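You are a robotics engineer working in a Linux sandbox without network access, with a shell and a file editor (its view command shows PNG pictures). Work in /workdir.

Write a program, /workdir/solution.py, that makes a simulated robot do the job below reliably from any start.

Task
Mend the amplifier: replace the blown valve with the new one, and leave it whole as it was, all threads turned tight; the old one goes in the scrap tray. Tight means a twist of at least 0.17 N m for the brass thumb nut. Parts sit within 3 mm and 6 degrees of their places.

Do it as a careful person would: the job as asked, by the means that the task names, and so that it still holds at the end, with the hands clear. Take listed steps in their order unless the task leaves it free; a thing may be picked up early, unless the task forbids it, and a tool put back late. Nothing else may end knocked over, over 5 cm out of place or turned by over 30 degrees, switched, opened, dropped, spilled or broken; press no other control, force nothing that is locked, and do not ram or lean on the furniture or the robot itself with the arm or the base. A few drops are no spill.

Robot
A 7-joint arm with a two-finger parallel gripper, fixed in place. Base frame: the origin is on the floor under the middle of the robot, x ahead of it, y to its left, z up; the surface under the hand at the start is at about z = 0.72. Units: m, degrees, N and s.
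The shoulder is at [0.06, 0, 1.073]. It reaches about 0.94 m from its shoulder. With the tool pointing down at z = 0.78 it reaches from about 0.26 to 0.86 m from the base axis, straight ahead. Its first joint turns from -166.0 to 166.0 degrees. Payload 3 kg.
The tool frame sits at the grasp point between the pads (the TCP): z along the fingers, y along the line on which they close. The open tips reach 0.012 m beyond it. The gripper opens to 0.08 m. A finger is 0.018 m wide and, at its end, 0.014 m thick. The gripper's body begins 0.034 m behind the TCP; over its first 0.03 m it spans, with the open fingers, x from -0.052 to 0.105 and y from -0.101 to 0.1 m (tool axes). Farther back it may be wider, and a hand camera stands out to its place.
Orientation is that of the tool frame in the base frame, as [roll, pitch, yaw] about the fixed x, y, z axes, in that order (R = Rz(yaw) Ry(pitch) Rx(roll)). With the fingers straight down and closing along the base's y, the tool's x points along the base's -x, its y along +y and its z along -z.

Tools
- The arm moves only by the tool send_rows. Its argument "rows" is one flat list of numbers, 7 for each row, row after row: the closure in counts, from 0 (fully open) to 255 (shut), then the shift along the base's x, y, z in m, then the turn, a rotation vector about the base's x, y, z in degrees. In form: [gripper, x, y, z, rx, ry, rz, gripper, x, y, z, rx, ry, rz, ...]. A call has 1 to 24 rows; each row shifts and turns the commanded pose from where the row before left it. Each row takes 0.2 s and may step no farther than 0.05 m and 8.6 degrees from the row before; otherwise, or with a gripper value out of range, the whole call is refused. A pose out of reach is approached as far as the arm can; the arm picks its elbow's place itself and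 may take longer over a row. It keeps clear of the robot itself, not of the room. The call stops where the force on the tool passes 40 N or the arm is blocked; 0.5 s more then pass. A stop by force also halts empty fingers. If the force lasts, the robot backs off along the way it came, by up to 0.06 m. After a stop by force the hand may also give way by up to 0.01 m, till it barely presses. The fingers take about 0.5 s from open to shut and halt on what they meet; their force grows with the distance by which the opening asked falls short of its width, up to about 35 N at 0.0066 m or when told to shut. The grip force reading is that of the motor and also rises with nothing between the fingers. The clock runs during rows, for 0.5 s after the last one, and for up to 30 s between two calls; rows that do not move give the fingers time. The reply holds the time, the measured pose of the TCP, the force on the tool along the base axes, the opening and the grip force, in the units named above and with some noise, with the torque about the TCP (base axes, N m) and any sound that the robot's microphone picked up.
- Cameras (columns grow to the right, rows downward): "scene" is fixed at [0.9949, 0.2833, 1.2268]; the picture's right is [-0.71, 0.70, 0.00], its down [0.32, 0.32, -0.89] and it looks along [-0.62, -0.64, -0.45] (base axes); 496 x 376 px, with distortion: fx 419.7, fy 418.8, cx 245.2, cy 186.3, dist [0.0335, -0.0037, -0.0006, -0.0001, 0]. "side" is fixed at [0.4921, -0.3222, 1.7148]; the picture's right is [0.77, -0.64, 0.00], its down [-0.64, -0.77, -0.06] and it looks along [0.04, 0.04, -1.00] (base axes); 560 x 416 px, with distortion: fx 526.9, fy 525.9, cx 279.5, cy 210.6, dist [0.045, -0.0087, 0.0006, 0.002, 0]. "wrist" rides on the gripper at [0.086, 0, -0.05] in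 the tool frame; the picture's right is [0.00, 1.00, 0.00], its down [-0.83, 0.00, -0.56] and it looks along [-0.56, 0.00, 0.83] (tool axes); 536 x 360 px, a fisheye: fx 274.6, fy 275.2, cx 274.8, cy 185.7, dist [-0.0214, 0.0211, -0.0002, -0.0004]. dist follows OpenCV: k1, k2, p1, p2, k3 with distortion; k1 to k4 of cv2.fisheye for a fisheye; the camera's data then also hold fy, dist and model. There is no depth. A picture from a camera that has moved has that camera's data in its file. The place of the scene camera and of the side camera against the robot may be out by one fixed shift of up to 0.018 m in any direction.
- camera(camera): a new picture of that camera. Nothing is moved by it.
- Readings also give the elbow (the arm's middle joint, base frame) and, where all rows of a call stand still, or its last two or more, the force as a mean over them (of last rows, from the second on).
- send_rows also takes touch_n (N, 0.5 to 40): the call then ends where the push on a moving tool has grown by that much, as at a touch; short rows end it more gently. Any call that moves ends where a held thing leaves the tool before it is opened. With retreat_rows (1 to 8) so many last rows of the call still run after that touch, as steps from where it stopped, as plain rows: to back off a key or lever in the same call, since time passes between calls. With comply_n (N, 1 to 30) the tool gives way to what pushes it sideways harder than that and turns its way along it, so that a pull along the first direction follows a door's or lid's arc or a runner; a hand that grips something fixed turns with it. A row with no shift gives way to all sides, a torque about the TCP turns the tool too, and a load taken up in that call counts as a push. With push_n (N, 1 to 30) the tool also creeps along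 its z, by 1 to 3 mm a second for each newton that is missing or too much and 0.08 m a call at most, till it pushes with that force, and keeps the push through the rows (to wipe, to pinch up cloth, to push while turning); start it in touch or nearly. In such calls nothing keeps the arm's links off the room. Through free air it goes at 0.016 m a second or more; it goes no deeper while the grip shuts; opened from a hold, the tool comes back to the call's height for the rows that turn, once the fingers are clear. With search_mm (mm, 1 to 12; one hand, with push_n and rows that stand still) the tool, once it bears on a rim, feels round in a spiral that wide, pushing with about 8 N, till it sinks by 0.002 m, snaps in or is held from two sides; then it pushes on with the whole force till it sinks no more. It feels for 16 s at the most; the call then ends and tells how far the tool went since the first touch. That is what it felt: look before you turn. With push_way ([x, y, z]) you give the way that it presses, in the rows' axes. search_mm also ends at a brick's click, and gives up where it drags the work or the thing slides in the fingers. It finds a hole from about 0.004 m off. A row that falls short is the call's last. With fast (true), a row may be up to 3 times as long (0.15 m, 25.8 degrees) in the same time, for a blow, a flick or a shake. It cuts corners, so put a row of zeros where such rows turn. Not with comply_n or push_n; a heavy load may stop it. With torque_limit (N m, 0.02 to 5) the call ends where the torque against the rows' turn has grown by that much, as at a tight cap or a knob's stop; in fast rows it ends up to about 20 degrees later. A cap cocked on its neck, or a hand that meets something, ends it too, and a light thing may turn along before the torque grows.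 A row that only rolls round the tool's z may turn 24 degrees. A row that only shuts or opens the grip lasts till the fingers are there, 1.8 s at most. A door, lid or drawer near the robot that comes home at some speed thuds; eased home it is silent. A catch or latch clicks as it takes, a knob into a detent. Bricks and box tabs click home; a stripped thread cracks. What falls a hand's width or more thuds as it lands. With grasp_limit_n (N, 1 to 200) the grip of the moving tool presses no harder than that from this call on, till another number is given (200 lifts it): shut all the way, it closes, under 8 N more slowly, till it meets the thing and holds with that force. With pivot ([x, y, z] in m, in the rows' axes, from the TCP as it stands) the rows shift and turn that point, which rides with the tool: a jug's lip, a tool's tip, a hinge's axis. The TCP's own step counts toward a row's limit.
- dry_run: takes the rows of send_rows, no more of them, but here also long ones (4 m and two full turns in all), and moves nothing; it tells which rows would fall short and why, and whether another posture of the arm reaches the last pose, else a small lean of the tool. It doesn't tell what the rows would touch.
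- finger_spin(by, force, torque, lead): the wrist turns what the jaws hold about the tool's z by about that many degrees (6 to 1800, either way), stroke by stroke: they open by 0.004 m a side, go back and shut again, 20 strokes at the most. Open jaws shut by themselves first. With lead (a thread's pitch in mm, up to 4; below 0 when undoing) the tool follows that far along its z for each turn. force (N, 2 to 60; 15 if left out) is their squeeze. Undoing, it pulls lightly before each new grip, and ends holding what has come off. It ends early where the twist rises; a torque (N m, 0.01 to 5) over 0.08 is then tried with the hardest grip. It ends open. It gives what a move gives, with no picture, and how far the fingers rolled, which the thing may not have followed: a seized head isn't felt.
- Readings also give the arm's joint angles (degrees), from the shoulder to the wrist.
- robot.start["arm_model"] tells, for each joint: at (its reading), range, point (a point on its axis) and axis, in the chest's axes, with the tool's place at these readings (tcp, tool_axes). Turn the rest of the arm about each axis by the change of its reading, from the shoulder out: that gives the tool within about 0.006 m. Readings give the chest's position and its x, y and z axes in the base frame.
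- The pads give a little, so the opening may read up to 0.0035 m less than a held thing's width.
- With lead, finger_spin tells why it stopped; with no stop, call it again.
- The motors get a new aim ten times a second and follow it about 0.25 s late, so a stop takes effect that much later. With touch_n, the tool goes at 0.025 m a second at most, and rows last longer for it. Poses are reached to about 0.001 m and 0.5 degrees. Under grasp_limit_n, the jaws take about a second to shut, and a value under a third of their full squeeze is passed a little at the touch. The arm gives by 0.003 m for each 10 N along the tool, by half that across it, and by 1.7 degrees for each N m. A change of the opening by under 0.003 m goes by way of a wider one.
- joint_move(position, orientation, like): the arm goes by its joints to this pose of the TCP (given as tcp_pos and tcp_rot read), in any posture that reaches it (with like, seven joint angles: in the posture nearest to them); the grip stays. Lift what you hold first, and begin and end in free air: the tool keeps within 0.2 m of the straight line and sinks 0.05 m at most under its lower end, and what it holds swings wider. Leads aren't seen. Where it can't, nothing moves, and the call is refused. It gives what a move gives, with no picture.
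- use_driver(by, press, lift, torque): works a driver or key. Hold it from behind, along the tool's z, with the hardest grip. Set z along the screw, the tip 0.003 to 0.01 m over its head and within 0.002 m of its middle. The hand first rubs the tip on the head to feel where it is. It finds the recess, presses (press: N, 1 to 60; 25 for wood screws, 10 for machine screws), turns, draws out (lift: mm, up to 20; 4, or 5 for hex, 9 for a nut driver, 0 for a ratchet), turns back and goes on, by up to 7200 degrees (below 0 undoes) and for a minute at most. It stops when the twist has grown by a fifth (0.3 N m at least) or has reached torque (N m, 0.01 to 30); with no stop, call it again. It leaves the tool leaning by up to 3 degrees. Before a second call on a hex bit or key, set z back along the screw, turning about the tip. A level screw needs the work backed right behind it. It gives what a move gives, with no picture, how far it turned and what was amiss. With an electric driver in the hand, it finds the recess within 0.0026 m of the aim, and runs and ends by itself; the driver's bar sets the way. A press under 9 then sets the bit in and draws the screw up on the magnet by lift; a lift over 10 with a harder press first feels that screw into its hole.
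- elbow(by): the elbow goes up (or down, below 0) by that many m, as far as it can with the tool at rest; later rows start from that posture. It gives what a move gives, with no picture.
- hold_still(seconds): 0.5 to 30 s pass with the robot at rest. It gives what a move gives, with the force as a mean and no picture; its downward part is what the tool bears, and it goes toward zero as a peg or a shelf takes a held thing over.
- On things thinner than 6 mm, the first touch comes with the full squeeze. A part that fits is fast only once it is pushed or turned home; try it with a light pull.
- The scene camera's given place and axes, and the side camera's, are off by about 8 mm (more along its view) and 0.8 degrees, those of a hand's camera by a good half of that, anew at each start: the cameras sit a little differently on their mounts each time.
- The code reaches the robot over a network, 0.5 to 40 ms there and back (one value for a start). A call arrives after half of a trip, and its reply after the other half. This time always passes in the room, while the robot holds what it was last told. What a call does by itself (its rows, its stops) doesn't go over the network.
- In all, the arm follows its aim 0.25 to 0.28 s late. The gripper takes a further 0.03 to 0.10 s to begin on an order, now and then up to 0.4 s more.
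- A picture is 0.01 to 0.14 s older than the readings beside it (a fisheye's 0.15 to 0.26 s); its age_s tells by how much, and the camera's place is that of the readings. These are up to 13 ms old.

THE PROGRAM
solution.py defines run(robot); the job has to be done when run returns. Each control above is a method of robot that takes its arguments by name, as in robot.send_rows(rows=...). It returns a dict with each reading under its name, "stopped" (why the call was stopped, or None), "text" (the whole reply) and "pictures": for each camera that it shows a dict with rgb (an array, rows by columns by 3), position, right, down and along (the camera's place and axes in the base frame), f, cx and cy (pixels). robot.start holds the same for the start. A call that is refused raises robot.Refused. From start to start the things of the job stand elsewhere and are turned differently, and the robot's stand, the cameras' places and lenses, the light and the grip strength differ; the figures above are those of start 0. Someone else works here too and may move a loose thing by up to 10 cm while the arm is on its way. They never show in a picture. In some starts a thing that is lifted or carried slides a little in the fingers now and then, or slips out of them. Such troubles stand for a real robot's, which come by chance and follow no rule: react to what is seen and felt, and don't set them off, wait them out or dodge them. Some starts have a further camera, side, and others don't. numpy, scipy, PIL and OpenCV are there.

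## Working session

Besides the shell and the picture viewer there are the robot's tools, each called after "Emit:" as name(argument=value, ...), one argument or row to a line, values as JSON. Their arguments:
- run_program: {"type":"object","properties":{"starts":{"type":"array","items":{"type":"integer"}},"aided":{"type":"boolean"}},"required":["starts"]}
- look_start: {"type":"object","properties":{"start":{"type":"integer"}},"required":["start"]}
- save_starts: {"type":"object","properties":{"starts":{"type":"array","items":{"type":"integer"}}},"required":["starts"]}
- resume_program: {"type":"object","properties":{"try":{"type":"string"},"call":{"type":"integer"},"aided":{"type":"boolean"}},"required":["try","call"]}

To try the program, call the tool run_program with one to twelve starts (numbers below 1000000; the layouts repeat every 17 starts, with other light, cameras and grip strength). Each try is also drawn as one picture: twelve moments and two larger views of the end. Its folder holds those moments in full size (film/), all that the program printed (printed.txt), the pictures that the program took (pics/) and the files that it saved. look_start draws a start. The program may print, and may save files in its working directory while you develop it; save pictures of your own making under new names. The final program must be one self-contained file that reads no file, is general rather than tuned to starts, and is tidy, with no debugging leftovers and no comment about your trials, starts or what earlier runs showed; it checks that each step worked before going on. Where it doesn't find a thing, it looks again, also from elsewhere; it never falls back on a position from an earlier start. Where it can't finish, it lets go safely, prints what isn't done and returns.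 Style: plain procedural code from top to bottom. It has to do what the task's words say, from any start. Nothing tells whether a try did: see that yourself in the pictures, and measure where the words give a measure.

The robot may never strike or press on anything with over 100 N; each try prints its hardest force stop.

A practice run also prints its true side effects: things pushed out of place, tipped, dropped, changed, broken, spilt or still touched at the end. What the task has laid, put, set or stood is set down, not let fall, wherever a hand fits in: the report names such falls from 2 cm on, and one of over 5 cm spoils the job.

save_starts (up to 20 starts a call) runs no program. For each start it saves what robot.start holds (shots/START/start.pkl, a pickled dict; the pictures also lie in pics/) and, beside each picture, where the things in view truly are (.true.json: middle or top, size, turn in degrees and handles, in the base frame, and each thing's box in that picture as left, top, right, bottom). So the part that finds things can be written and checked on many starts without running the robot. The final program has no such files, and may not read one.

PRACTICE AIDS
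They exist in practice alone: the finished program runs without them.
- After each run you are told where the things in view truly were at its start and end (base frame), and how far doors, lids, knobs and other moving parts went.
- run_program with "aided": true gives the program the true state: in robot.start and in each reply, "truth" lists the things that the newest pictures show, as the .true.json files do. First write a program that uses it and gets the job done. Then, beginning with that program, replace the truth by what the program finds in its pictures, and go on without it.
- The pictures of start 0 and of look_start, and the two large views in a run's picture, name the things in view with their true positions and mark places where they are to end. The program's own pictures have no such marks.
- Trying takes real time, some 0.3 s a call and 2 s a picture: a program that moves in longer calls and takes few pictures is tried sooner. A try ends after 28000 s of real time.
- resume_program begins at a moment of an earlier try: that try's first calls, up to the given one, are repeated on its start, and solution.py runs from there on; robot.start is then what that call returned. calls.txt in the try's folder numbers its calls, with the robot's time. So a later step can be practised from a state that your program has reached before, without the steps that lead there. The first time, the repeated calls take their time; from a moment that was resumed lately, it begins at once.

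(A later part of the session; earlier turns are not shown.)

```bash
cd /workdir; cat src/b_motion.py
```

```text
# ---------------------------------------------------------------- geometry

def wrap(angle, around=0.0):
    return (angle - around + 180.0) % 360.0 - 180.0 + around


def heading(angle):
    return np.array([np.cos(np.radians(angle)), np.sin(np.radians(angle)), 0.0])


def direction(vector):
    return np.degrees(np.arctan2(vector[1], vector[0]))


def bearing(point):
    return direction(point - SHOULDER)


def at_height(point, z):
    return np.array([point[0], point[1], z])


def apart(one, other):
    return np.hypot(one[0] - other[0], one[1] - other[1])


def attitude(yaw, lean=0.0):
    """Fingers down, camera facing along yaw; the hand leans that way by lean."""
    return Rotation.from_euler("ZY", [yaw, lean + 180.0], degrees=True)


def backward(yaw, lean):
    return np.sin(np.radians(lean)) * heading(yaw) + np.cos(np.radians(lean)) * UP


def kind(name):
    return name.split()[-1]


def thing(at, yaw=0.0, lying=False):
    """A place: the middle of the underside, and the turn (if lying, the way its top points)."""
    return {"at": np.array(at, float), "yaw": float(yaw), "lying": lying}


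def local(place, points):
    """Points given in the frame of a place, in the base frame."""
    axes = np.array([heading(place["yaw"]), heading(place["yaw"] + 90.0), UP])
    return place["at"] + np.asarray(points, float) @ axes


def on_amplifier(x, y, z):
    return local(world["amplifier"], (x, y, z))


def solids(name, place):
    if place["lying"]:
        radius, height = SOLIDS[kind(name)][0][4], SOLIDS[kind(name)][0][6]
        return np.array([(0.0, 0.0, height / 2, radius, 0.0, 0.0, 2 * radius)])
    return np.array(SOLIDS[kind(name)])


def distance_to(name, place, points):
    """How far each point is from a thing; below zero inside it."""
    axes = np.array([heading(place["yaw"]), heading(place["yaw"] + 90.0), UP])
    inner = (np.asarray(points) - place["at"]) @ axes.T
    x, y, z = inner[..., 0:1], inner[..., 1:2], inner[..., 2:3]
    cx, cy, half_x, half_y, radius, bottom, top = solids(name, place).T
    dx, dy = np.abs(x - cx) - half_x, np.abs(y - cy) - half_y
    side = np.hypot(np.maximum(dx, 0), np.maximum(dy, 0)) + np.minimum(np.maximum(dx, dy), 0) - radius
    over = np.maximum(bottom - z, z - top)
    return (np.hypot(np.maximum(side, 0), np.maximum(over, 0)) + np.minimum(np.maximum(side, over), 0)).min(axis=-1)


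# ---------------------------------------------------------------- room for the hand and the arm

def loft(sections, step):
    """Points on a body given by sections (distance behind the TCP, x from, x to, y from, y to)."""
    sections = np.array(sections)
    points = []
    for back in np.linspace(sections[0, 0], sections[-1, 0], int(np.ptp(sections[:, 0]) / step) + 2):
        x0, x1, y0, y1 = (np.interp(back, sections[:, 0], sections[:, i]) for i in range(1, 5))
        xs, ys = np.linspace(x0, x1, int((x1 - x0) / step) + 2), np.linspace(y0, y1, int((y1 - y0) / step) + 2)
        points += [(x, y, -back) for x in xs for y in ys if back == sections[0, 0] or x in (x0, x1) or y in (y0, y1)]
    return np.array(points)


FINGER = loft([(-0.012, -0.009, 0.009, 0.0, 0.014), (0.008, -0.009, 0.009, 0.0, 0.016), (0.037, -0.011, 0.011, 0.0, 0.027)], 0.008)
PALM = np.vstack([loft([(0.037, -0.018, 0.018, -0.101, 0.101), (0.07, -0.026, 0.026, -0.101, 0.101), (0.1, -0.032, 0.032, -0.098, 0.098)], 0.012),
                  loft([(0.045, -0.052, -0.02, -0.022, 0.022), (0.09, -0.052, -0.02, -0.022, 0.022)], 0.012),
                  loft([(0.043, 0.075, 0.097, -0.022, 0.022), (0.055, 0.07, 0.108, -0.022, 0.022), (0.085, 0.03, 0.11, -0.022, 0.022)], 0.012),
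                  loft([(0.1, -0.045, 0.045, -0.045, 0.045), (0.2, -0.055, 0.055, -0.055, 0.055)], 0.025)])


def clearance(point, yaw, lean, width, skip=(), load=None):
    """The least gap between the hand, with the points of its load, and the things on the table."""
    finger = FINGER + (0.0, width / 2, 0.0)
    parts = [PALM, finger, finger * (1.0, -1.0, 1.0)] + ([] if load is None else [load])
    turn = attitude(yaw, lean)
    points = turn.apply(np.vstack(parts)) + point
    gap = (turn.apply(PALM) + point)[:, 2].min() - TABLE
    for name, place in world.items():
        if name not in skip and apart(place["at"], point) < 0.45:
            gap = min(gap, distance_to(name, place, points).min())
    return gap


def wrist_yaw(point, yaw):
    """The same yaw, written so that it lies in the range of the last joint."""
    return wrap(yaw, bearing(point) + 45.0)


def arm_room(point, yaw, lean):
    """About the degrees left to the nearest limit of the arm: its stretch or a wrist joint's stop."""
    back = backward(yaw, lean)
    wrist = point + 0.207 * back - SHOULDER
    along = wrist @ back
    span = np.hypot(along, np.linalg.norm(wrist - along * back) - 0.088)
    tilt = np.arctan2(back @ heading(direction(wrist)), back[2])
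    rise = np.arctan2(wrist[2] + 0.088 * np.sin(tilt), np.hypot(*wrist[:2]) - 0.088 * np.cos(tilt))
    forearm = rise - np.arccos(np.clip((0.0476 + span ** 2) / (0.7856 * span), -1.0, 1.0))
    bend = 78.0 + np.degrees(forearm + tilt)
    roll = 164.0 - abs(wrap(yaw - bearing(point) - 45.0))
    return min(2000.0 * (0.716 - span), bend + 22.0, roll)


def within_reach(point, yaw, lean=0.0):
    """The point, drawn toward the robot as far as the arm needs."""
    point = np.array(point, float)
    while arm_room(point, bearing(point), lean) < 25.0 and apart(point, SHOULDER) > 0.6:
        point -= 0.005 * heading(bearing(point))
    return point


# ---------------------------------------------------------------- moving the arm

def note(reply):
    turn = Rotation.from_euler("xyz", reply["tcp_rot"], degrees=True)
    yaw = direction(turn.apply([0.0, 1.0, 0.0])) - 90.0
    back = turn.apply([0.0, 0.0, -1.0])
    tcp = np.array(reply["tcp_pos"])
    state.update(reply=reply, tcp=tcp, turn=turn, width=reply["gripper_width"], yaw=wrist_yaw(tcp, yaw),
                 lean=np.degrees(np.arctan2(back @ heading(yaw), back[2])))
    return reply


def row(shift=(0.0, 0.0, 0.0), turn=(0.0, 0.0, 0.0), width=None):
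    """One row; a width, once given, holds for all later rows."""
    if width is not None:
        state["closure"] = float(np.clip(255.0 * (1.0 - width / 0.08), 0.0, 255.0))
    return [state["closure"], *shift, *turn]


def flat(rows):
    return [float(value) for one in rows for value in one]


def send(rows, **options):
    """Run the rows; true if they all ran."""
    for first in range(0, len(rows), 24):
        reply = note(state["robot"].send_rows(rows=flat(rows[first:first + 24]), **options))
        if reply["stopped"] or "out of reach" in reply["text"]:
            return False
    return True


def path_rows(poses, step=0.045, swing=8.0):
    """Rows that lead from the present pose through poses given as (point, yaw, lean)."""
    rows = []
    point, yaw, lean, turn = state["tcp"], state["yaw"], state["lean"], state["turn"]
    for goal, goal_yaw, goal_lean in poses:
        goal_yaw = wrist_yaw(goal, goal_yaw)
        count = int(max(1, np.ceil(np.linalg.norm(goal - point) / step),
                        np.ceil(np.hypot(goal_yaw - yaw, goal_lean - lean) / swing)))
        askew = (turn * attitude(yaw, lean).inv()).as_rotvec()
        for part in np.arange(1, count + 1) / count:
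            after = Rotation.from_rotvec(askew * (1 - part)) * attitude(yaw + part * (goal_yaw - yaw), lean + part * (goal_lean - lean))
            change = (after * turn.inv()).as_rotvec(degrees=True)
            rows.append(row((goal - point) / count, change * min(1.0, (swing + 0.5) / (np.linalg.norm(change) + 1e-9))))
            turn = after
        point, yaw, lean = goal, goal_yaw, goal_lean
    return rows


def shift_rows(by, turn=(0.0, 0.0, 0.0), step=0.045, swing=8.0):
    count = int(max(1, np.ceil(np.linalg.norm(by) / step), np.ceil(np.linalg.norm(turn) / swing)))
    return [row(np.asarray(by) / count, np.asarray(turn) / count)] * count


def shift(by, turn=(0.0, 0.0, 0.0), step=0.045, swing=8.0, **options):
    return send(shift_rows(by, turn, step, swing), **options)


def move(point, yaw, lean, step=0.045, **options):
    return send(path_rows([(point, yaw, lean)], step) + [row()], **options)


def settle(point, yaw, lean, within=0.0005):
    """Take out what the last move left of its error."""
    for _ in range(4):
        miss = point - state["tcp"]
        angle = (attitude(yaw, lean) * state["turn"].inv()).as_rotvec(degrees=True)
        if np.linalg.norm(miss) < within and np.linalg.norm(angle) < 0.4:
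            return
        gain = 1.0 if np.linalg.norm(miss) > 0.0015 else 0.7
        if not send(shift_rows(gain * miss, gain * angle) + [row()]):
            raise Trouble("the hand is held up")


def jaws(width, force=200.0):
    send([row(width=width)], grasp_limit_n=force)


def force_now():
    """The mean force on the tool at rest."""
    send([row()] * 3)
    return np.array(state["reply"].get("mean force", state["reply"]["contact_force"]))


def touch_down(depth, force=2.5):
    """Sink slowly; true if something was met."""
    return not shift((0.0, 0.0, -depth), step=0.0012, touch_n=force)


def path_gap(poses, width, skip, load):
    """The least clearance along the legs between the poses, and whether the arm can follow them."""
    gaps = []
    for (point, yaw, lean), (goal, goal_yaw, goal_lean) in zip(poses, poses[1:]):
        yaw, goal_yaw = wrist_yaw(point, yaw), wrist_yaw(goal, goal_yaw)
        count = int(max(np.linalg.norm(goal - point) / 0.02, abs(goal_yaw - yaw) / 10.0, abs(goal_lean - lean) / 8.0)) + 1
        for part in np.arange(1, count + 1) / count:
            pose = (point + part * (goal - point), yaw + part * (goal_yaw - yaw), lean + part * (goal_lean - lean))
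            gaps.append(clearance(*pose, width, skip, load) if arm_room(*pose) > 0.0 else -1.0)
    return min(gaps)


def travel(point, yaw, lean=0.0):
    """Go to a pose by the lowest way that is clear."""
    width, load = max(state["width"], 0.08 * (1.0 - state["closure"] / 255.0)), state.get("load")
    start, goal = (state["tcp"], state["yaw"], state["lean"]), (point, yaw, lean)
    need = min(0.02, clearance(*start, width, (), load) - 0.002, clearance(*goal, width, (), load) - 0.002)
    ways = [[goal]]
    lowest = min(start[0][2], point[2])
    for height in lowest + np.arange(0.0, 0.25, 0.02):
        over_start, over_goal = (at_height(p, max(p[2], height)) for p in (start[0], point))
        ways.append([(over_start, *start[1:]), (over_goal, yaw, lean), goal])
        inner_start, inner_goal = (p - max(0.0, apart(p, SHOULDER) - 0.62) * heading(bearing(p)) for p in (over_start, over_goal))
        ways.append([(over_start, *start[1:]), (inner_start, start[1], 0.0), (inner_goal, yaw, 0.0), (over_goal, yaw, lean), goal])
    for way in ways:
        if path_gap([start] + way, width, (), load) < need:
            continue
        if "would fall short" in state["robot"].dry_run(rows=flat(path_rows(way, 0.3, 40.0))):
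            continue
        if not send(path_rows(way, 0.045 if load is None else 0.03) + [row()]):
            raise Trouble("the hand met something on its way")
        return
    raise Trouble("there is no clear way for the hand")
```

```bash
cd /workdir; cat src/c_camera.py
```

```text
# ---------------------------------------------------------------- the wrist camera

def ramp(value, low, high):
    return np.clip((value - low) / (high - low), 0.0, 1.0)


def blur(image, sigma):
    return cv2.GaussianBlur(image, (0, 0), sigma)


def camera_pose(picture, mount=None):
    """Place and axes of the camera, with the error of its mount taken out."""
    mount = state["mount"] if mount is None else mount
    return picture["position"] + picture["axes"] @ mount[:3], picture["axes"] @ Rotation.from_rotvec(mount[3:]).as_matrix()


def stretch(picture, angle):
    k, square = picture["dist"], angle * angle
    return 1.0 + square * (k[0] + square * (k[1] + square * (k[2] + square * k[3])))


def project(picture, points, mount=None):
    lens, axes = camera_pose(picture, mount)
    seen = (np.asarray(points) - lens) @ axes
    off = np.hypot(seen[..., 0], seen[..., 1]) + 1e-12
    angle = np.minimum(np.arctan2(off, seen[..., 2]), 1.5)
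    flat_view = seen[..., :2] * (angle * stretch(picture, angle) / off)[..., None]
    return flat_view * (picture["f"], picture["fy"]) + (picture["cx"], picture["cy"])


def sample(image, pixels):
    """The image's values at a table of pixels; zero outside it."""
    return cv2.remap(image, np.ascontiguousarray(pixels, np.float32), None, cv2.INTER_LINEAR)


def paint(mask, pixels, value, margin):
    hull = cv2.convexHull(np.round(pixels).astype(np.int32))
    cv2.fillConvexPoly(mask, hull, value)
    cv2.polylines(mask, [hull], True, value, 2 * margin + 1)


def colour_layers(colour):
    """Layers that tell, from 0 to 1, what each pixel looks like; colours count from the table's green."""
    logs = np.log(blur(colour, 1.0) + 4.0)
    warm, cool = logs[..., 0] - logs[..., 1], logs[..., 2] - logs[..., 1]
    if "tint" not in state:
        green = (warm + cool < -0.1) & (warm < 0.1) & (cool > -0.45) & (logs[..., 1] > 4.0)
        state["tint"] = float(np.median(warm[green])), float(np.median(cool[green]))
    warm, cool = warm - state["tint"][0], cool - state["tint"][1]
    grey = colour.mean(axis=2)
    detail = blur(np.abs(blur(grey, 0.9) - blur(grey, 1.8)) / (blur(grey, 4.0) + 20.0), 1.5)
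    busy = ramp(detail - 1.5 * np.percentile(detail, 30), 0.002, 0.014)
    table = ramp(0.17 - np.hypot(np.maximum(warm, -0.6 * warm), 0.7 * cool), 0.0, 0.06) * (1.0 - busy)
    red, yellow = ramp(warm + cool, 0.45, 0.75), ramp(-cool - 0.5 * warm, 0.3, 0.55)
    wood = ramp(0.25 - np.hypot(warm - 0.42, cool + 0.28), 0.0, 0.1)
    return {"red": red, "yellow": yellow, "wood": wood, "table": table,
            "grey": (1.0 - table) * (1.0 - np.maximum(np.maximum(red, yellow), wood))}


def edge_layers(colour):
    """Images in which outlines are steps, and the way in which edges run (as twice their angle)."""
    smooth = blur(colour, 0.7)
    red, green, blue = (smooth[..., i] * np.exp(-tint) for i, tint in enumerate((state["tint"][0], 0.0, state["tint"][1])))
    level = blur(smooth.mean(axis=2), 5.0) + 20.0
    steps = {"red": (red - green) / level, "yellow": (green - blue) / level, "any": np.log(smooth + 20.0)}
    down, across = np.gradient(blur(steps["any"], 0.6), axis=(0, 1))
    power = (across ** 2 + down ** 2).sum(axis=2)
    grain = np.dstack([(across ** 2 - down ** 2).sum(axis=2), 2.0 * (across * down).sum(axis=2)])
    return {"steps": steps, "grain": blur(grain / (power + 8.0 * np.percentile(power, 30) + 2e-4)[..., None], 0.8)}


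def prepared(taken):
    picture = dict(taken)
    left, _, right = np.linalg.svd(np.array([taken["right"], taken["down"], taken["along"]]).T)
    colour = taken["rgb"].astype(np.float32)
    picture.update(colour_layers(colour), axes=left @ right)
    picture.update(edge_layers(colour))
    rows, columns = np.indices(colour.shape[:2])
    mask = (np.hypot(columns - taken["cx"], rows - taken["cy"]) < 1.05 * taken["f"]).astype(np.float32)
    finger = np.vstack([FINGER, [(0.012, 0.035, -0.045), (0.012, -0.012, -0.045)]]) + (0.0, state["width"] / 2, 0.0)
    for part in [finger, finger * (1.0, -1.0, 1.0)] + ([state["load"]] if "load" in state else []):
        paint(mask, project(picture, state["turn"].apply(part) + state["tcp"]), 0.0, 8)
    picture["open"] = cv2.erode(mask, np.ones((5, 5)), borderValue=0.0)
    return picture


def take_picture():
    return prepared(state["robot"].camera(camera="wrist")["pictures"]["wrist"])


def viewpoint(point, yaw, lean, distance):
    """Where the TCP is when the camera has the point before it at this distance."""
    return point - attitude(yaw, lean).apply(LENS + distance * GAZE)


def look_at(point, yaw, lean, distance):
    """A picture of the point from about this side, or from the nearest side that has room."""
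    choices = [(abs(turn) + 1.5 * abs(tip) + 600.0 * more, yaw + turn, lean + tip, distance + more)
               for turn in range(-120, 121, 15) for tip in (0, -10, 10, -20, 20) for more in (0.0, 0.03, 0.06, 0.1)]
    for _, yaw, lean, distance in sorted(choices):
        tcp = viewpoint(point, yaw, lean, distance)
        if tcp[2] > TABLE + 0.03 and arm_room(tcp, yaw, lean) > 8.0 and clearance(tcp, yaw, lean, state["width"], (), state.get("load")) > 0.02:
            travel(tcp, yaw, lean)
            return take_picture()
    raise Trouble("there is no room to look")
```

```bash
cd /workdir; cat src/d_fit.py
```

```text
# ---------------------------------------------------------------- fitting shapes to pictures

def lathe(profile):
    """Corners of a round body given by (radius, height) pairs."""
    return np.array([radius * heading(angle) + z * UP for radius, z in profile for angle in range(0, 360, 12)])


def block(xs, ys, zs):
    return np.array([(x, y, z) for x in xs for y in ys for z in zs])


def ball(radius, step):
    return radius * lathe([(np.cos(angle), np.sin(angle)) for angle in np.radians(np.arange(-90, 91, step))])


def rounded(xs, ys, zs, radius):
    return (block(*[(low + radius, high - radius) for low, high in (xs, ys, zs)])[:, None] + ball(radius, 30)[::2]).reshape(-1, 3)


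DOME = ball(0.0107, 12) + 0.0425 * UP

# For each kind of thing: the layer that shows it, the image in which its outline is a step, and its convex bodies.
LOOKS = {
    "amplifier": ("red", "red", [rounded((-0.1298, 0.1298), (-0.0386, 0.1106), (0.005, 0.0475), 0.004)]),
    "cage": ("grey", "any", [block((-0.066, 0.066), (-0.026, 0.026), (0.0, 0.088)), block((-0.12, 0.12), (-0.014, 0.014), (0.0, 0.002))]),
    "shield": ("grey", "any", [lathe([(0.015, 0.0), (0.015, 0.062)])]),
    "valve": ("grey", "any", [np.vstack([lathe([(0.01, 0.007), (0.0108, 0.008)]), DOME]), DOME]),
    "nut": ("yellow", "yellow", [lathe([(0.0126, 0.005), (0.0126, 0.0135)])]),
    "tray": ("yellow", "yellow", [rounded((-0.064, 0.064), (-0.049, 0.049), (0.0, 0.028), 0.004)]),
    "holder": ("wood", "any", [block((-0.04, 0.04), (-0.04, 0.04), (0.0, 0.008)), block((-0.023, 0.023), (-0.023, 0.023), (0.008, 0.026))]),
}


def placed(name, place, points):
    """Points of a thing, given as it stands, in the base frame."""
    if place["lying"]:
        radius, height = SOLIDS[kind(name)][0][4], SOLIDS[kind(name)][0][6]
        points = np.stack([points[:, 2] - height / 2, points[:, 1], radius - points[:, 0]], axis=1)
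    return local(place, points)


def riders(name, place):
    """The parts that now sit on the amplifier, each at its seat."""
    return {part: thing(local(place, SEATS[part]), place["yaw"]) for part in state["fitted"] if name == "amplifier"}


def free_pixels(picture, name):
    """The part of a picture that neither the hand nor another known thing takes up."""
    mask = picture["open"].copy()
    for other, place in world.items():
        for x, y, half_x, half_y, radius, bottom, top in solids(other, place) if other != name else []:
            spread = np.linspace(-1.0, 1.0, 5)
            corners = block(x + (half_x + radius) * spread, y + (half_y + radius) * spread, (bottom, top))
            paint(mask, project(picture, local(place, corners)), 0.0, 5)
    return mask


def level_map(pictures, masks, layer, grid):
    """A layer's mean over the pictures, at a grid of points."""
    total, weight = 0.0, 0.0
    for picture, mask in zip(pictures, masks):
        pixels = project(picture, grid)
        shown = sample(mask, pixels)
        total, weight = total + shown * sample(picture[layer], pixels), weight + shown
    return total / np.maximum(weight, min(1.5, len(pictures)))


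def square_grid(middle, reach, step):
    steps = np.arange(-round(reach / step), round(reach / step) + 1) * step
    return np.stack([*np.meshgrid(middle[0] + steps, middle[1] + steps, indexing="ij"), np.full((len(steps),) * 2, TABLE)], axis=-1)


def sweep(pictures, name, around, reach, count):
    """The likeliest places: the thing's layer should fill its solids and end around them."""
    layer, large = LOOKS[kind(name)][0], kind(name) in ("amplifier", "cage", "tray")
    step = 0.006 if large else 0.003
    grid, stencil = square_grid(around, reach + 0.05, step), square_grid((0.0, 0.0), 0.18 if large else 0.06, step)
    heights = {"amplifier": [0.03], "cage": [0.002, 0.03, 0.07], "tray": [0.016], "holder": [0.02], "nut": [0.008]}
    heights = heights.get(kind(name), [0.012, 0.028, 0.046])
    masks = [free_pixels(picture, name) if layer == "grey" else picture["open"] for picture in pictures]
    maps = [level_map(pictures, masks, layer, grid + z * UP) for z in heights]
    poses = [(yaw, False) for yaw in {"amplifier": range(0, 360, 6), "cage": range(0, 180, 6), "tray": range(0, 180, 10),
                                      "holder": range(0, 90, 10)}.get(kind(name), [0])]
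    poses += [(yaw, True) for yaw in range(0, 180, 15) if kind(name) in ("valve", "shield")]
    found = []
    for yaw, lying in poses:
        gaps = np.array([distance_to(name, thing(TABLE * UP, yaw, lying), stencil + z * UP) for z in heights[:1 if lying else None]])
        inside = np.array([ndimage.binary_fill_holes(gap < (0.002 if large else -0.001)) for gap in gaps])
        outside = (gaps > 0.012) & (gaps < 0.026) & ~inside
        kernels = (inside / inside.sum() - (1.8 if layer == "grey" else 1.0) * outside / outside.sum()).astype(np.float32)
        score = sum(cv2.filter2D(level, -1, kernel, borderType=cv2.BORDER_CONSTANT) for level, kernel in zip(maps, kernels))
        peaks = (score == cv2.dilate(score, np.ones((7, 7)))) & (score > 0.15) & (np.linalg.norm((grid - around)[..., :2], axis=-1) < reach)
        found += [(value, thing(point, yaw, lying)) for value, point in zip(score[peaks], grid[peaks])]
    places = []
    for value, place in sorted(found, key=lambda one: -one[0]):
        taken = any(distance_to(other, world[other], place["at"] + 0.015 * UP) < -0.002 for other in world if other != name)
        again = any(apart(place["at"], other["at"]) < 0.015 and place["lying"] == other["lying"] for _, other in places)
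        if not taken and not again and len(places) < count:
            places.append((value, place))
    return places


def hidden(lens, points, scene):
    """Which points lie behind the things of the scene."""
    way = (lens - points) / np.linalg.norm(lens - points, axis=1, keepdims=True)
    probes = points[:, None] + way[:, None] * np.arange(0.004, 0.12, 0.007)[:, None]
    gaps = [distance_to(name, place, probes).min(axis=1) for name, place in scene.items() if apart(place["at"], points[0]) < 0.35]
    return np.min(gaps + [np.ones(len(points))], axis=0) < -0.0008


def outline(picture, name, place, body, scene):
    """Points of a body's outline that the picture shows (in the thing's frame), and the outward way at each."""
    lens = camera_pose(picture)[0]
    rays = placed(name, place, body) - lens
    ring = body[cv2.convexHull((rays[:, :2] / np.maximum(-rays[:, 2:], 0.005)).astype(np.float32), returnPoints=False)[:, 0]]
    ring = np.vstack([ring, ring[:1]])
    run = np.concatenate([[0.0], np.cumsum(np.linalg.norm(np.diff(ring, axis=0), axis=1))])
    marks = np.linspace(0.0, run[-1], int(np.clip(run[-1] / 0.003, 40, 120)), endpoint=False)
    points, ahead = (np.stack([np.interp(marks + more, run, ring[:, i]) for i in range(3)], axis=1) for more in (0.0, 0.001))
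    pixels = project(picture, placed(name, place, points))
    along = project(picture, placed(name, place, ahead)) - pixels
    normals = along[:, ::-1] * (1.0, -1.0) / (np.linalg.norm(along, axis=1, keepdims=True) + 1e-9)
    normals *= np.sign(np.sum(normals * (pixels - pixels.mean(axis=0))))
    shown = (sample(picture["open"], pixels[None])[0] > 0.99) & ~hidden(lens, placed(name, place, points), scene)
    return points[shown], normals[shown]


def outlines(pictures, name, place):
    """All outlines of a thing, for the amplifier with its nuts: (picture, step image, points, normals)."""
    scene = {**world, name: place, **riders(name, place)}
    if len(SOLIDS[kind(name)]) == 1:
        del scene[name]
    bodies = [(LOOKS[kind(name)][1], body) for body in LOOKS[kind(name)][2]]
    bodies += [("yellow", LOOKS["nut"][2][0] + SEATS[part]) for part in riders(name, place) if kind(part) == "nut"]
    found = [(picture, layer, *outline(picture, name, place, body, scene)) for picture in pictures for layer, body in bodies]
    return [one for one in found if len(one[2])]


def agreement(pictures, name, place, shifts):
    """How well the pictures' edges run along the outline, from -1 to 1, for each shift of the place."""
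    total, count = np.zeros(len(shifts)), 10.0
    for picture, _, points, normals in outlines(pictures, name, place):
        grain = sample(picture["grain"], project(picture, placed(name, place, points) + shifts[:, None]))
        doubled = np.stack([normals[:, 0] ** 2 - normals[:, 1] ** 2, 2.0 * normals[:, 0] * normals[:, 1]], axis=1)
        total, count = total + np.sum(grain * doubled, axis=(1, 2)), count + len(points)
    return total / count


def pins_shown(pictures, name, place):
    """How much the picture is striped along a lying valve's axis where its pins should be."""
    points, values = block((0.0,), (-0.004, -0.002, 0.0, 0.002, 0.004), np.arange(0.002, 0.012, 0.002)), []
    for picture in pictures:
        pixels, ahead = (project(picture, placed(name, place, points + more * UP)) for more in (0.0, 0.002))
        way = (ahead - pixels) / np.linalg.norm(ahead - pixels, axis=1, keepdims=True)
        grain = sample(picture["grain"], pixels[None])[0]
        values.append(np.mean(grain[:, 0] * (way[:, 1] ** 2 - way[:, 0] ** 2) - grain[:, 1] * 2.0 * way[:, 0] * way[:, 1]))
    return np.mean(values)


def snap(pictures, name, place):
    """The place nearby whose outline agrees best with the pictures."""
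    steps = np.arange(-0.009, 0.0091, 0.0015)
    on_holder = "holder" in world and kind(name) in ("valve", "nut") and apart(place["at"], world["holder"]["at"]) < 0.07
    turns = [0.0] if SOLIDS[kind(name)][0][4] and not place["lying"] else [-6.0, -3.0, 0.0, 3.0, 6.0]
    turns = turns + [turn + 180.0 for turn in turns if place["lying"]]
    choices = []
    for height in (0.0, 0.008, 0.017, 0.026) if on_holder else (0.0,):
        shifts = block(*[(2.0 if on_holder else 1.0) * steps] * 2, [0.0])
        for turn in turns:
            start = thing(at_height(place["at"], TABLE + height), place["yaw"] + turn * (1.0 + place["lying"] * (abs(turn) < 90)), place["lying"])
            values = agreement(pictures, name, start, shifts)
            choices.append((values.max(), thing(start["at"] + shifts[values.argmax()], start["yaw"], start["lying"])))
    return max(choices, key=lambda one: one[0])


def nearest_steps(picture, layer, pixels, normals, reach):
    """Where the picture has a step near each outline point, and how clear it is."""
    offsets = np.arange(-reach - 1.0, reach + 1.01, 0.5)
    profile = sample(picture["steps"][layer], pixels[:, None] + normals[:, None] * offsets[:, None])
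    slope = profile[:, :-2] - profile[:, 2:]
    slope = np.linalg.norm(slope, axis=2) / 1.7 if layer == "any" else slope
    offsets = offsets[1:-1]
    best = np.clip(np.argmax(slope * np.exp(-0.5 * (offsets / reach) ** 2), axis=1), 1, len(offsets) - 2)
    before, peak, after = (slope[np.arange(len(best)), best + i] for i in (-1, 0, 1))
    between = np.clip(0.5 * (before - after) / np.minimum(before - 2 * peak + after, -1e-6), -1.5, 1.5)
    return pixels + normals * (offsets[best] + 0.5 * between)[:, None], ramp(peak, 0.008, 0.05)


def refine(pictures, name, place, reaches=(3.0, 2.0, 1.5), calibrate=False):
    """Move a place, and the camera's mount if asked, till the outlines lie on the pictures' steps."""
    for reach in reaches:
        marks = [(picture, points, normals, *nearest_steps(picture, layer, project(picture, placed(name, place, points)), normals, reach))
                 for picture, layer, points, normals in outlines(pictures, name, place)]

        def moved(change):
            return thing(place["at"] + 0.001 * at_height(change, 0.0), place["yaw"] + 0.5 * change[2], place["lying"])

        def mount(change):
            return state["mount"] + change[3:] * np.repeat([0.001, 0.004], 3) if calibrate else state["mount"]

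        def misses(change):
            return np.concatenate([0.1 * change[:3], mount(change) * np.repeat([100.0, 60.0], 3)] + [
                clear * np.sum((project(picture, placed(name, moved(change), points), mount(change)) - found) * normals, axis=1)
                for picture, points, normals, found, clear in marks])

        change = optimize.least_squares(misses, np.zeros(9 if calibrate else 3), loss="cauchy", f_scale=0.3 * reach, max_nfev=15).x
        place, state["mount"] = moved(change), mount(change)
    return place
```

```bash
cd /workdir; cat dev/dbg.py dev/e24.py dev/data.py dev/lg.sh; cat tmp/t3.py tmp/t7.py tmp/t8.py tmp/t9.py
```

```text
# ---------------------------------------------------------------- dev only
import pickle, time
def log(*a):
    with open('log.txt','a') as f: print(*a,file=f)
def brief(tag,ref=None):
    r=state['reply']; ex=[l for l in r['text'].split('\n') if not l.startswith(('t:','tcp','contact_f','torque','gripper_w','finger_f','joint','elbow','chest','mean f'))]
    p=np.round((state['tcp']-ref)*1000,1) if ref is not None else state['tcp']
    log(tag,'t',r['t'],'p',p,'y %.1f l %.1f'%(state['yaw'],state['lean']),'F',r.get('mean force',r['contact_force']),'T',r['torque'],'w',r['gripper_width'],r['finger_force'],'q',np.round(r['joint angles']).astype(int),[e[:90] for e in ex] or '')
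_shots=[0]
def take_picture():
    r=state['robot'].camera(camera='wrist'); pic=dict(r['pictures']['wrist'])
    if 'truth' in r: state['truth']=r['truth']
    name='w%03d'%_shots[0]; _shots[0]+=1
    pickle.dump(dict(pic=pic,p=state['tcp'],R=state['turn'].as_matrix(),width=state['width'],truth=r.get('truth'),tag=state.get('tag'),mount=state.get('mount'),world={k:dict(v) for k,v in world.items()},t=state['reply']['t']),open(name+'.pkl','wb'))
    cv2.imwrite(name+'.png',pic['rgb'][:,:,::-1])
    brief('  pic '+name+' '+str(state.get('tag')))
    return prepared(pic)
def things(name,truth=None):
    return [x for x in (truth or state['truth']) if x['name']==name]
def prepared(p):
    u,_,vt=np.linalg.svd(np.array([p['right'],p['down'],p['along']]).T); p['axes']=u@vt; return p
def run(robot):
    state.clear(); world.clear(); state.update(robot=robot,closure=0.0,mount=np.zeros(6)); note(robot.start); T=list(robot.start['truth'])
    pickle.dump(robot.start,open('start.pkl','wb'))
    cage=things('valve cage',T)[0]
    world['amplifier']=thing(at_height(cage['centre'],TABLE),cage['yaw']); world['cage']=thing(on_amplifier(0,0,DECK),cage['yaw'])
    b=bearing(world['amplifier']['at']); ay=cage['yaw']
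    state['tag']='survey'
    for d in sorted((-24,0,24),key=lambda d:abs(b+d-bearing(state['tcp'])+ (b-bearing(state['tcp']))*100)):
        travel(at_height(SHOULDER+0.48*heading(b+d),1.05),b+d,8); take_picture(); T+=state['truth']
    log({t['name']:{k:v for k,v in t.items() if k not in('name','box')} for t in T if t['name'] not in ('valve cage','tall output valve','valve shield','brass thumb nut','blown valve')})
    for t in T:
        if t['name']=='scrap tray': world['tray']=thing(at_height(t.get('top',t.get('centre')),TABLE),t['yaw'])
        if t['name']=='spare valve holder': world['holder']=thing(at_height(t['centre'],TABLE),t['yaw'])
        if t['name']=='new valve': world['new valve']=thing(at_height(t['centre'],t['foot_top_z'][0]),t['yaw'],t['tilt']>45)
    try:
        state['tag']='cal'
        look_at(on_amplifier(0,0.02,DECK),ay+90,10,0.30)
        look_at(on_amplifier(-0.08,0.01,DECK),ay+20,10,0.21)
        look_at(on_amplifier(0.08,0.01,DECK),ay+160,10,0.21)
        state['tag']='valve'
        v=world['new valve']['at']+0.025*UP
        look_at(v,bearing(v)-35,0,0.18)
        look_at(v,bearing(v)+35,0,0.18)
        state['tag']='tray'
        v=world['tray']['at']
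        look_at(v,bearing(v),-10,0.24)
    except Trouble as e:
        log('TROUBLE',e); print('TROUBLE',e)
import glob,pickle,numpy as np,sys,importlib,subprocess
FULL=sorted([d for d in glob.glob('/workdir/runs/0[23]*_start*') if len(glob.glob(d+'/w008.pkl'))==1 and int(d.split('/')[-1][:3])<=32],key=lambda d:int(d.split('start')[-1])%17)
SURVEY=sorted([d for d in glob.glob('/workdir/runs/03[01]_start*') if d not in FULL],key=lambda d:int(d.split('start')[-1])%17)
def num(d): return int(d.split('start')[-1])
def shots(d): return [pickle.load(open(f,'rb')) for f in sorted(glob.glob(d+'/w*.pkl'))]
def truth(S,name):
    out=[]
    for s in S:
        for t in s['truth'] or []:
            if t['name']==name and 'centre' in t and all(np.abs(np.subtract(t['centre'],u['centre'])).max()>.003 for u in out): out.append(t)
    return out
def lib():
    import types
    m=types.ModuleType('sol'); src=''.join(open(f).read() for f in sorted(glob.glob('/workdir/src/*.py')))
    open('/workdir/tmp/lib.py','w').write(src); exec(compile(src,'/workdir/tmp/lib.py','exec'),m.__dict__); return m
#!/bin/bash
# compact log view
sed -E 's/ q \[[^]]*\]//; s/stopped in row ([0-9]+): the force on the tool change.*/STOP\1/' "$@" | cut -c1-170
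import sys; sys.path.insert(0,'dev')
from data import *
import cv2, cam, time
from scipy.spatial.transform import Rotation as Rot
L=lib()
def setup(S):
    L.state.clear(); L.world.clear(); L.state.update(mount=np.zeros(6),fitted={'cage','shield','left nut','right nut'})
def prep(s):
    L.state.update(tcp=s['p'],turn=Rot.from_matrix(s['R']),width=s['width']); return L.prepared(s['pic'])
def amp_truth(S):
    xs={'valve cage':[0],'valve shield':[-.044],'tall output valve':[.004,.044],'brass thumb nut':[-.106,.106]}
    c=truth(S,'valve cage')[0]; h=L.heading(c['yaw']); X=[];P=[]
    for n,x in xs.items():
        for t in truth(S,n):
            a=(np.array(t['centre'])-c['centre'])@h; X.append(min(x,key=lambda v:abs(v-a))); P.append(t['centre'][:2])
    a=truth(S,'practice amplifier')[0]
    k=np.polyfit(X,P,1); return L.thing([*k[1],.72],L.direction(k[0]))
if __name__=='__main__':
  for d in FULL:
    S=shots(d); setup(S); T=amp_truth(S); P=[prep(s) for s in S]; t0=time.time()
    place=L.thing(T['at']+(.003,-.003,0),T['yaw']+2)
    place,q=L.refine(P[1:2]+P[3:6],'amplifier',place,(12,8,5,3,2,1.5),True)
    e=(place['at']-T['at'])*1000
    print(num(d),'err x %.2f y %.2f yaw %.2f q %.2f'%(e@L.heading(T['yaw']),e@L.heading(T['yaw']+90),place['yaw']-T['yaw'],q),(L.state['mount'][:3]*1000).round(1),np.degrees(L.state['mount'][3:]).round(2),'%.1fs'%(time.time()-t0))
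    pickle.dump((L.state['mount'],place),open('tmp/cal%d.pkl'%num(d),'wb'))
import sys; sys.path.insert(0,'tmp')
from t3 import *
Z=np.zeros((1,3))
def best(P,name,around,reach,count):
    return [(f,*L.snap(P,name,p)) for f,p in L.sweep(P,name,around,reach,count)]
def show(c,t,period=360):
    return ' '.join('[%.2f %.2f %s%.0fmm %.0f]'%(f,v,'L' if p['lying'] else '',1000*L.apart(p['at'],t[0]),(p['yaw']-t[1]+period/2)%period-period/2) for f,v,p in c)
top=lambda c:max(c,key=lambda o:o[0]+o[1])[2]
def scene(d,verbose=False):
    S=shots(d); setup(S); T=amp_truth(S); prep(S[1]); P=[prep(s) for s in S]; t0=time.time()
    mid=L.SHOULDER+.6*L.heading(L.bearing(S[1]['p']))
    c=best(P[:3],'amplifier',mid,.35,3); line='%d amp %s'%(num(d),show(c[:2],(T['at'],T['yaw'])))
    A=L.refine(P[:6],'amplifier',top(c),(12,8,5,3,2,1.5),True); L.world['amplifier']=A; L.world.update(L.riders('amplifier',A)); line+=' -> %.1f %.1f'%(1000*L.apart(A['at'],T['at']),L.wrap(A['yaw']-T['yaw']))
    for n,tn,per,k in (('tray','scrap tray',180,1),('holder','spare valve holder',90,2),('new valve','new valve',360,4)):
        t=truth(S,tn); c=best(P[:6],n,A['at'],.5,k); line+=' | %s %s'%(n,show(c,(t[0]['centre'],t[0]['yaw']),per))
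        if c: L.world[n]=top(c) if n=='new valve' else L.refine(P[:6],n,top(c))
    if verbose: print(line,'%.1fs'%(time.time()-t0))
    return S,P
if __name__=='__main__':
  for d in FULL: scene(d,True)
import sys; sys.path.insert(0,'tmp')
from t7 import *
def overlay(p,name,place,half=70,sc=3):
    c=L.project(p,place['at']+.02*L.UP); u,v=np.round(c).astype(int)
    im=cv2.copyMakeBorder(cam.gam(p['rgb'],.7)[:,:,::-1],400,400,400,400,0)[400+v-half:400+v+half,400+u-half:400+u+half]
    im=cv2.resize(im,None,fx=sc,fy=sc,interpolation=cv2.INTER_CUBIC).copy()
    for _,layer,pts,n in L.outlines([p],name,place):
        for a in L.project(p,L.placed(name,place,pts)):
            A=(a-(u-half,v-half)+.5)*sc-.5; cv2.circle(im,tuple((A*16).astype(int)),14,(255,0,255),-1,cv2.LINE_AA,4)
    return im
def grid(ims,n,out='tmp/m.png'):
    ims=ims+[ims[0]*0]*(-len(ims)%n); cv2.imwrite(out,np.vstack([np.hstack(ims[i:i+n]) for i in range(0,len(ims),n)]))
if __name__=='__main__':
  ims=[]
  for n in (18,37):
    d=[x for x in FULL if num(x)==n][0]; S,P=scene(d); t=truth(S,'scrap tray')[0]; print(t,L.world['tray'])
    T=L.thing(L.at_height(t['centre'],.72),t['yaw'])
    ims+=[overlay(P[k],'tray',T,100,2) for k in (1,3,8)]+[overlay(P[8],'tray',L.world['tray'],100,2)]
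  grid(ims,4)
import sys; sys.path.insert(0,'tmp')
from t8 import *
ims=[]
for d in FULL:
    S,P=scene(d); t=truth(S,'new valve')[0]; T=amp_truth(S); off=L.world['amplifier']['at']-T['at']; old=L.world.pop('new valve',None)
    c=best(P[:6],'new valve',T['at'],.5,3); line='%d far %s'%(num(d),show(c,(t['centre'],t['yaw'])))
    c=best(P[6:8],'new valve',np.array(t['centre'])+(.004,.003,0),.12,3); line+=' close '+show(c,(t['centre'],t['yaw']))
    if c:
        p=L.refine(P[6:8],'new valve',top(c)); e=(p['at']-t['centre'])*1000
        print(line,'-> e %.1f %.1f (less amp %.1f %.1f) z %.3f'%(e[0],e[1],e[0]-off[0]*1000,e[1]-off[1]*1000,p['at'][2]),'%.2f'%L.agreement(P[6:8],'new valve',p,Z)[0])
        ims+=[overlay(P[k],'new valve',p,45,3) for k in (6,7)]
    else: print(line)
grid(ims,6)
```

```bash
cd /workdir; cat dev/e10.py; echo ------; cat dev/e18.py; echo -----; cat dev/mont.py
```

```text
def touch_down(depth,force=2.0,step=0.0012):
    return not shift((0,0,-depth),step=step,touch_n=force)
def rack(yaw,cycles,sense,a=0.009,b=0.0036):
    X=heading(yaw)*sense*a; Y=heading(yaw+90)*b; U=UP*sense*0.00008
    rows=[row(width=0.027),row(X-Y)]+[row(-2*X+U),row(2*Y),row(2*X+U),row(-2*Y)]*cycles+[row(Y-X)]
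    return send(rows)
def run(robot):
    init(robot); t0=time.time()
    c=np.array([0.5915,-0.238,0]); ayaw=-76
    A=lambda x,y,z: c+x*heading(ayaw)+y*heading(ayaw+90)+z*UP
    for side in (-1,1):
        N=A(side*.106,0,.7865); lean=-22; ym=ayaw+(25 if side<0 else 155)
        back=attitude(ym,lean).apply([0,0,-1])
        row(width=0.036)
        move(at_height(N+0.13*back,0.92),ym,lean)
        move(N+0.025*back,ym,lean); settle(N+0.025*back,ym,lean)
        move(N,ym-5,lean,touch_n=4); settle(N,ym-5,lean); brief('at',N)
        jaws(0); shift((0,0,0),(0,0,10)); jaws(0.032); 
        for k in range(7):
            settle(N+0.001*min(k,6)*UP,ym,lean,0.0008)
            rack(ym,5,1) ; rack(ym,2,1); brief('rack',N); tr('brass thumb nut','r%d_%d'%(side,k))
        jaws(0.034); settle(N+0.0065*UP,ym,lean)
        jaws(0); shift((0,0,0.003)); force_now(); brief('pull',N)
        shift((0,0,0.010),step=0.003); brief('lifted',N); tr('brass thumb nut','lift%d'%side)
        move(state['tcp']+0.1*back+0.03*UP)
        spot=np.array([0.47,0.02+0.035*side,0]); yw=100
        move(at_height(spot,0.90),yw,lean); move(at_height(spot,0.745),yw,lean); tr('brass thumb nut','carry%d'%side)
        touch_down(0.015); brief('down'); jaws(0.04); shift((0,0,0.05)); tr('brass thumb nut','set%d'%side)
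        move(at_height(spot,0.92),0,0)
    log('real',time.time()-t0)
    row(width=0.08)
    move(A(0,0,0.92),ayaw,0); snap('cage0'); move(A(0,0,0.875)); settle(A(0,0,0.875),ayaw,0); snap('cage1'); move(A(0,0,0.84),touch_n=4); settle(A(0,0,0.84),ayaw,0); brief('cage')
    jaws(0); force_now(); brief('gripped'); snap('cage2')
    shift((0,0,0.02),step=0.004); force_now(); brief('up'); shift((0,0,0.08),step=0.015); force_now(); brief('up'); tr('valve cage','cage3'); snap('cage3s','scene')
    move(A(0,-0.17,0.94)); move(A(0,-0.17,0.80)); touch_down(0.02); brief('down'); jaws(0.08); shift((0,0,0.12)); tr('valve cage','cage4')
    move(A(0,0.02,0.92),ayaw+90,0); snap('open0'); snap('open0s','scene')
    move(A(-0.044,0,0.87),ayaw,0); snap('sh0')
    move(A(-0.044,0,0.87),ayaw+90,0); snap('sh1')
    move(A(-0.044,-0.03,0.85),ayaw+90,-25); snap('sh2')
    move(A(-0.044,0,0.90),ayaw,0)
------
def touch_down(depth,force=2.0,step=0.0012):
    return not shift((0,0,-depth),step=step,touch_n=force)
def rack(yaw,cycles,sense,a=0.009,b=0.0036):
    X=heading(yaw)*sense*a; Y=heading(yaw+90)*b
    rows=[row(width=0.027),row(X-Y)]+[row(-2*X),row(2*Y),row(2*X),row(-2*Y)]*cycles+[row(Y-X)]
    return send(rows)
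def run(robot):
    init(robot,0.0); t0=time.time()
    c=np.array([0.591,-0.2385,0]); ayaw=-76
    A=lambda x,y,z: c+x*heading(ayaw)+y*heading(ayaw+90)+z*UP
    jaws(0.08); shift((0,0,0.09)); lean=-22
    for side,spot in ((-1,(0.470,-0.016)),(1,(0.471,0.055))):
        P=at_height(spot,0.737); yw=100; row(width=0.045)
        move(at_height(P,0.92),yw,0); move(P+0.03*UP,yw,lean); settle(P+0.03*UP,yw,lean); snap('p%d'%side); assert move(P,touch_n=3); settle(P,yw,lean); jaws(0); brief('grip',P)
        shift((0,0,0.18)); tr('brass thumb nut','h%d'%side)
        N=A(side*.106,0,.7865); ym=ayaw+(25 if side<0 else 155); back=attitude(ym,lean).apply([0,0,-1])
        move(at_height(N+0.13*back,0.92),ym,lean); move(N+0.02*UP+0.02*back); settle(N+0.02*UP,ym,lean); snap('over%d'%side)
        if side<0:
          for ax in (0,90):
            for o in (2.4,1.8,1.2,0.6,-0.6,-1.2,-1.8,-2.4):
                shift((0,0,0.805-state['tcp'][2]))
                settle(N+0.0185*UP+o*0.001*heading(ayaw+ax),ym,lean,0.0003)
                hit=touch_down(0.009,2.5); d=(state['tcp']-N)*1000
                log(ax,o,'hit',hit,'x %.1f y %.1f z %.1f'%(d@heading(ayaw),d@heading(ayaw+90),d[2]),state['reply']['contact_force'],'heard' in state['reply']['text'])
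          shift((0,0,0.805-state['tcp'][2]))
          settle(N+0.0185*UP,ym,lean,0.0003)
        else:
          settle(N+0.0185*UP+0.003*heading(20),ym,lean,0.0003)
        touch_down(0.02,3); brief('down',N)
        if state['tcp'][2]-N[2]>0.011:
            send([row()]*3,push_n=5,search_mm=5,push_way=[0,0,-1]); brief('search',N)
        tr('brass thumb nut','on%d'%side)
        jaws(0.034); tr('brass thumb nut','free%d'%side)
        for k in range(5):
            settle(N+0.001*max(6-1.5*k,0)*UP,ym,lean,0.0008)
            rack(ym,5,-1) ; rack(ym,2,-1); brief('rack',N); tr('brass thumb nut','r%d_%d'%(side,k))
        jaws(0.034); settle(N,ym+10,lean); jaws(0); force_now(); brief('grip',N)
        for i in range(16):
            shift((0,0,0),(0,0,-1.5)); brief('tighten',N)
            if state['reply']['torque'][2]>0.36: break
        tr('brass thumb nut','t%d'%side)
        jaws(0.034); move(state['tcp']+0.1*back+0.03*UP)
-----
import sys,cv2,numpy as np
# usage: mont.py out cols scale files...   (file may end with :x0,y0,x1,y1)
out=sys.argv[1]; cols=int(sys.argv[2]); sc=float(sys.argv[3]); ims=[]
for f in sys.argv[4:]:
    crop=None
    if ':' in f: f,c=f.split(':'); crop=[int(v) for v in c.split(',')]
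    im=cv2.imread(f)
    if crop: im=im[crop[1]:crop[3],crop[0]:crop[2]]
    im=cv2.resize(im,None,fx=sc,fy=sc,interpolation=cv2.INTER_CUBIC if sc>1 else cv2.INTER_AREA)
    cv2.putText(im,f.split('/')[-1][:-4],(3,14),0,0.5,(0,255,255),1)
    ims.append(im)
H=max(i.shape[0] for i in ims); W=max(i.shape[1] for i in ims)
ims=[cv2.copyMakeBorder(i,0,H-i.shape[0],0,W-i.shape[1],0) for i in ims]
while len(ims)%cols: ims.append(np.zeros_like(ims[0]))
cv2.imwrite(out,np.vstack([np.hstack(ims[i:i+cols]) for i in range(0,len(ims),cols)]))
```

```bash
cd /workdir; for d in runs/01[2-9]_start0 runs/02[0-1]_start0; do echo $d: $(ls $d/*.png | xargs -n1 basename | tr '\n' ' '); done; cat dev/e21.py | head -40; cat dev/e17.py | head -40
```

```text
runs/012_start0: cage0.png cage1.png cage2.png cage3.png cage3s.png cage4.png carry-1.png carry1.png film.png lift-1.png lift1.png open0.png open0s.png r-1_0.png r-1_1.png r-1_2.png r-1_3.png r-1_4.png r-1_5.png r-1_6.png r1_0.png r1_1.png r1_2.png r1_3.png r1_4.png r1_5.png r1_6.png set-1.png set1.png sh0.png sh1.png sh2.png
runs/013_start0: film.png s0.png s1.png s2.png s5.png
runs/014_start0: a0.png a1.png b0.png b1.png b2.png b3.png b4.png c0.png c1.png film.png sh0.png sh1.png sh2.png
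runs/015_start0: a0.png a1.png a2.png b0.png b1.png b2.png b3.png b4.png b5.png film.png v0.png v1.png v2.png v3.png v4.png
runs/016_start0: a0.png a1.png a2.png a4.png a5.png film.png
runs/017_start0: a0.png a1.png a2.png a3.png a4.png a5.png film.png
runs/018_start0: a0.png a1.png a2.png a3.png a4.png film.png k0.png k1.png k2.png k3.png k4.png
runs/019_start0: a1.png a2.png a3.png a4.png film.png k3.png k4.png k5.png
runs/020_start0: a.png film.png
runs/021_start0: film.png free-1.png free1.png h-1.png h1.png on-1.png on1.png over-1.png over1.png p-1.png p1.png r-1_0.png r-1_1.png r-1_2.png r-1_3.png r-1_4.png r1_0.png r1_1.png r1_2.png r1_3.png r1_4.png t-1.png t1.png
def rack(yaw,cycles,sense,a=0.009,b=0.0036):
    X=heading(yaw)*sense*a; Y=heading(yaw+90)*b
    rows=[row(width=0.027),row(X-Y)]+[row(-2*X),row(2*Y),row(2*X),row(-2*Y)]*cycles+[row(Y-X)]
    return send(rows)
def twist(n=4):
    T=[];F=[]
    for i in range(n):
        send([row()]); T.append(state['reply']['torque']); F.append(state['reply']['contact_force'])
    return np.array(T),np.mean(F,0)
def run(robot):
    init(robot,0.0); t0=time.time()
    c=np.array([0.591,-0.2385,0]); ayaw=-76; lean=-22
    A=lambda x,y,z: c+x*heading(ayaw)+y*heading(ayaw+90)+z*UP
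    def yaw(tag):
        snap(tag); return [(t['yaw'],t['centre'][2]) for t in things('brass thumb nut') if t['centre'][1]<-0.1]
    def rep(tag,pic=False,n=4):
        h=[l for l in state['reply']['text'].split('\n') if 'heard' in l]; t0=state['reply']['torque'][2]
        T,F=twist(n); log(tag,'y %.1f'%state['yaw'],'w',state['width'],state['reply']['finger_force'],'Tz',t0,T[:,2],'mean',T.mean(0).round(2),'sd',T.std(0).round(2),'F',F.round(1),yaw('a') if pic else '',h)
    N=state['tcp'].copy(); N[2]=0.787; ym=ayaw+25
    log('start',yaw('a'))
    jaws(0.034,200)
    for k in range(4):
        settle(N,ym,lean); rack(ym,5,-1); log('rack',yaw('a'))
    for f in (12,18,25,200,200,200):
        jaws(0.034,200); log('open',yaw('a')); settle(N,ym+20,lean); jaws(0,f); rep('grip %d'%f,True)
        for i in range(5):
            shift((0,0,0),(0,0,-4)); rep('cw',i%2==0,3)
    jaws(0.034,200); log('open',yaw('a'))
def touch_down(depth,force=2.0,step=0.0012):
    return not shift((0,0,-depth),step=step,touch_n=force)
def run(robot):
    init(robot,0.0); t0=time.time()
    c=np.array([0.591,-0.2385,0]); ayaw=-76
    A=lambda x,y,z: c+x*heading(ayaw)+y*heading(ayaw+90)+z*UP
    S=A(-0.044,0,0.817)
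    for ax in (0,90):
        for o in (2.2,1.7,1.2,0.7,-0.7,-1.2,-1.7,-2.2):
            shift((0,0,0.836-state['tcp'][2]))
            P=S+0.019*UP+o*0.001*heading(ayaw+ax); settle(P,ayaw,0,0.0003)
            hit=touch_down(0.008,2.5); d=(state['tcp']-S)*1000
            log(ax,o,'hit',hit,'x %.1f y %.1f z %.1f'%(d@heading(ayaw),d@heading(ayaw+90),d[2]),state['reply']['contact_force'],'heard' in state['reply']['text'])
    tr('new valve','a')
```

View /workdir/start0/pics/000_scene.png

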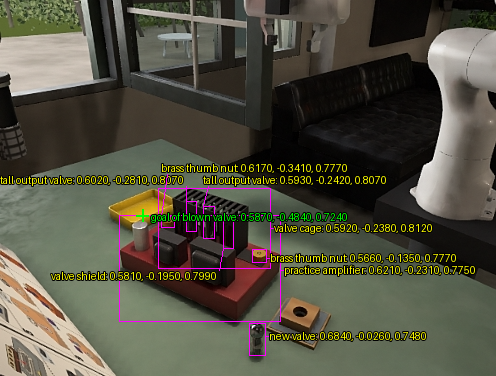

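```bash
cd /workdir; python3 dev/mont.py tmp/m.png 3 0.8 runs/012_start0/{cage2,cage4,open0}.png runs/014_start0/{sh1,a1,b4}.png runs/021_start0/{p-1,h-1,over-1}.png
```

```text
(no output)
```

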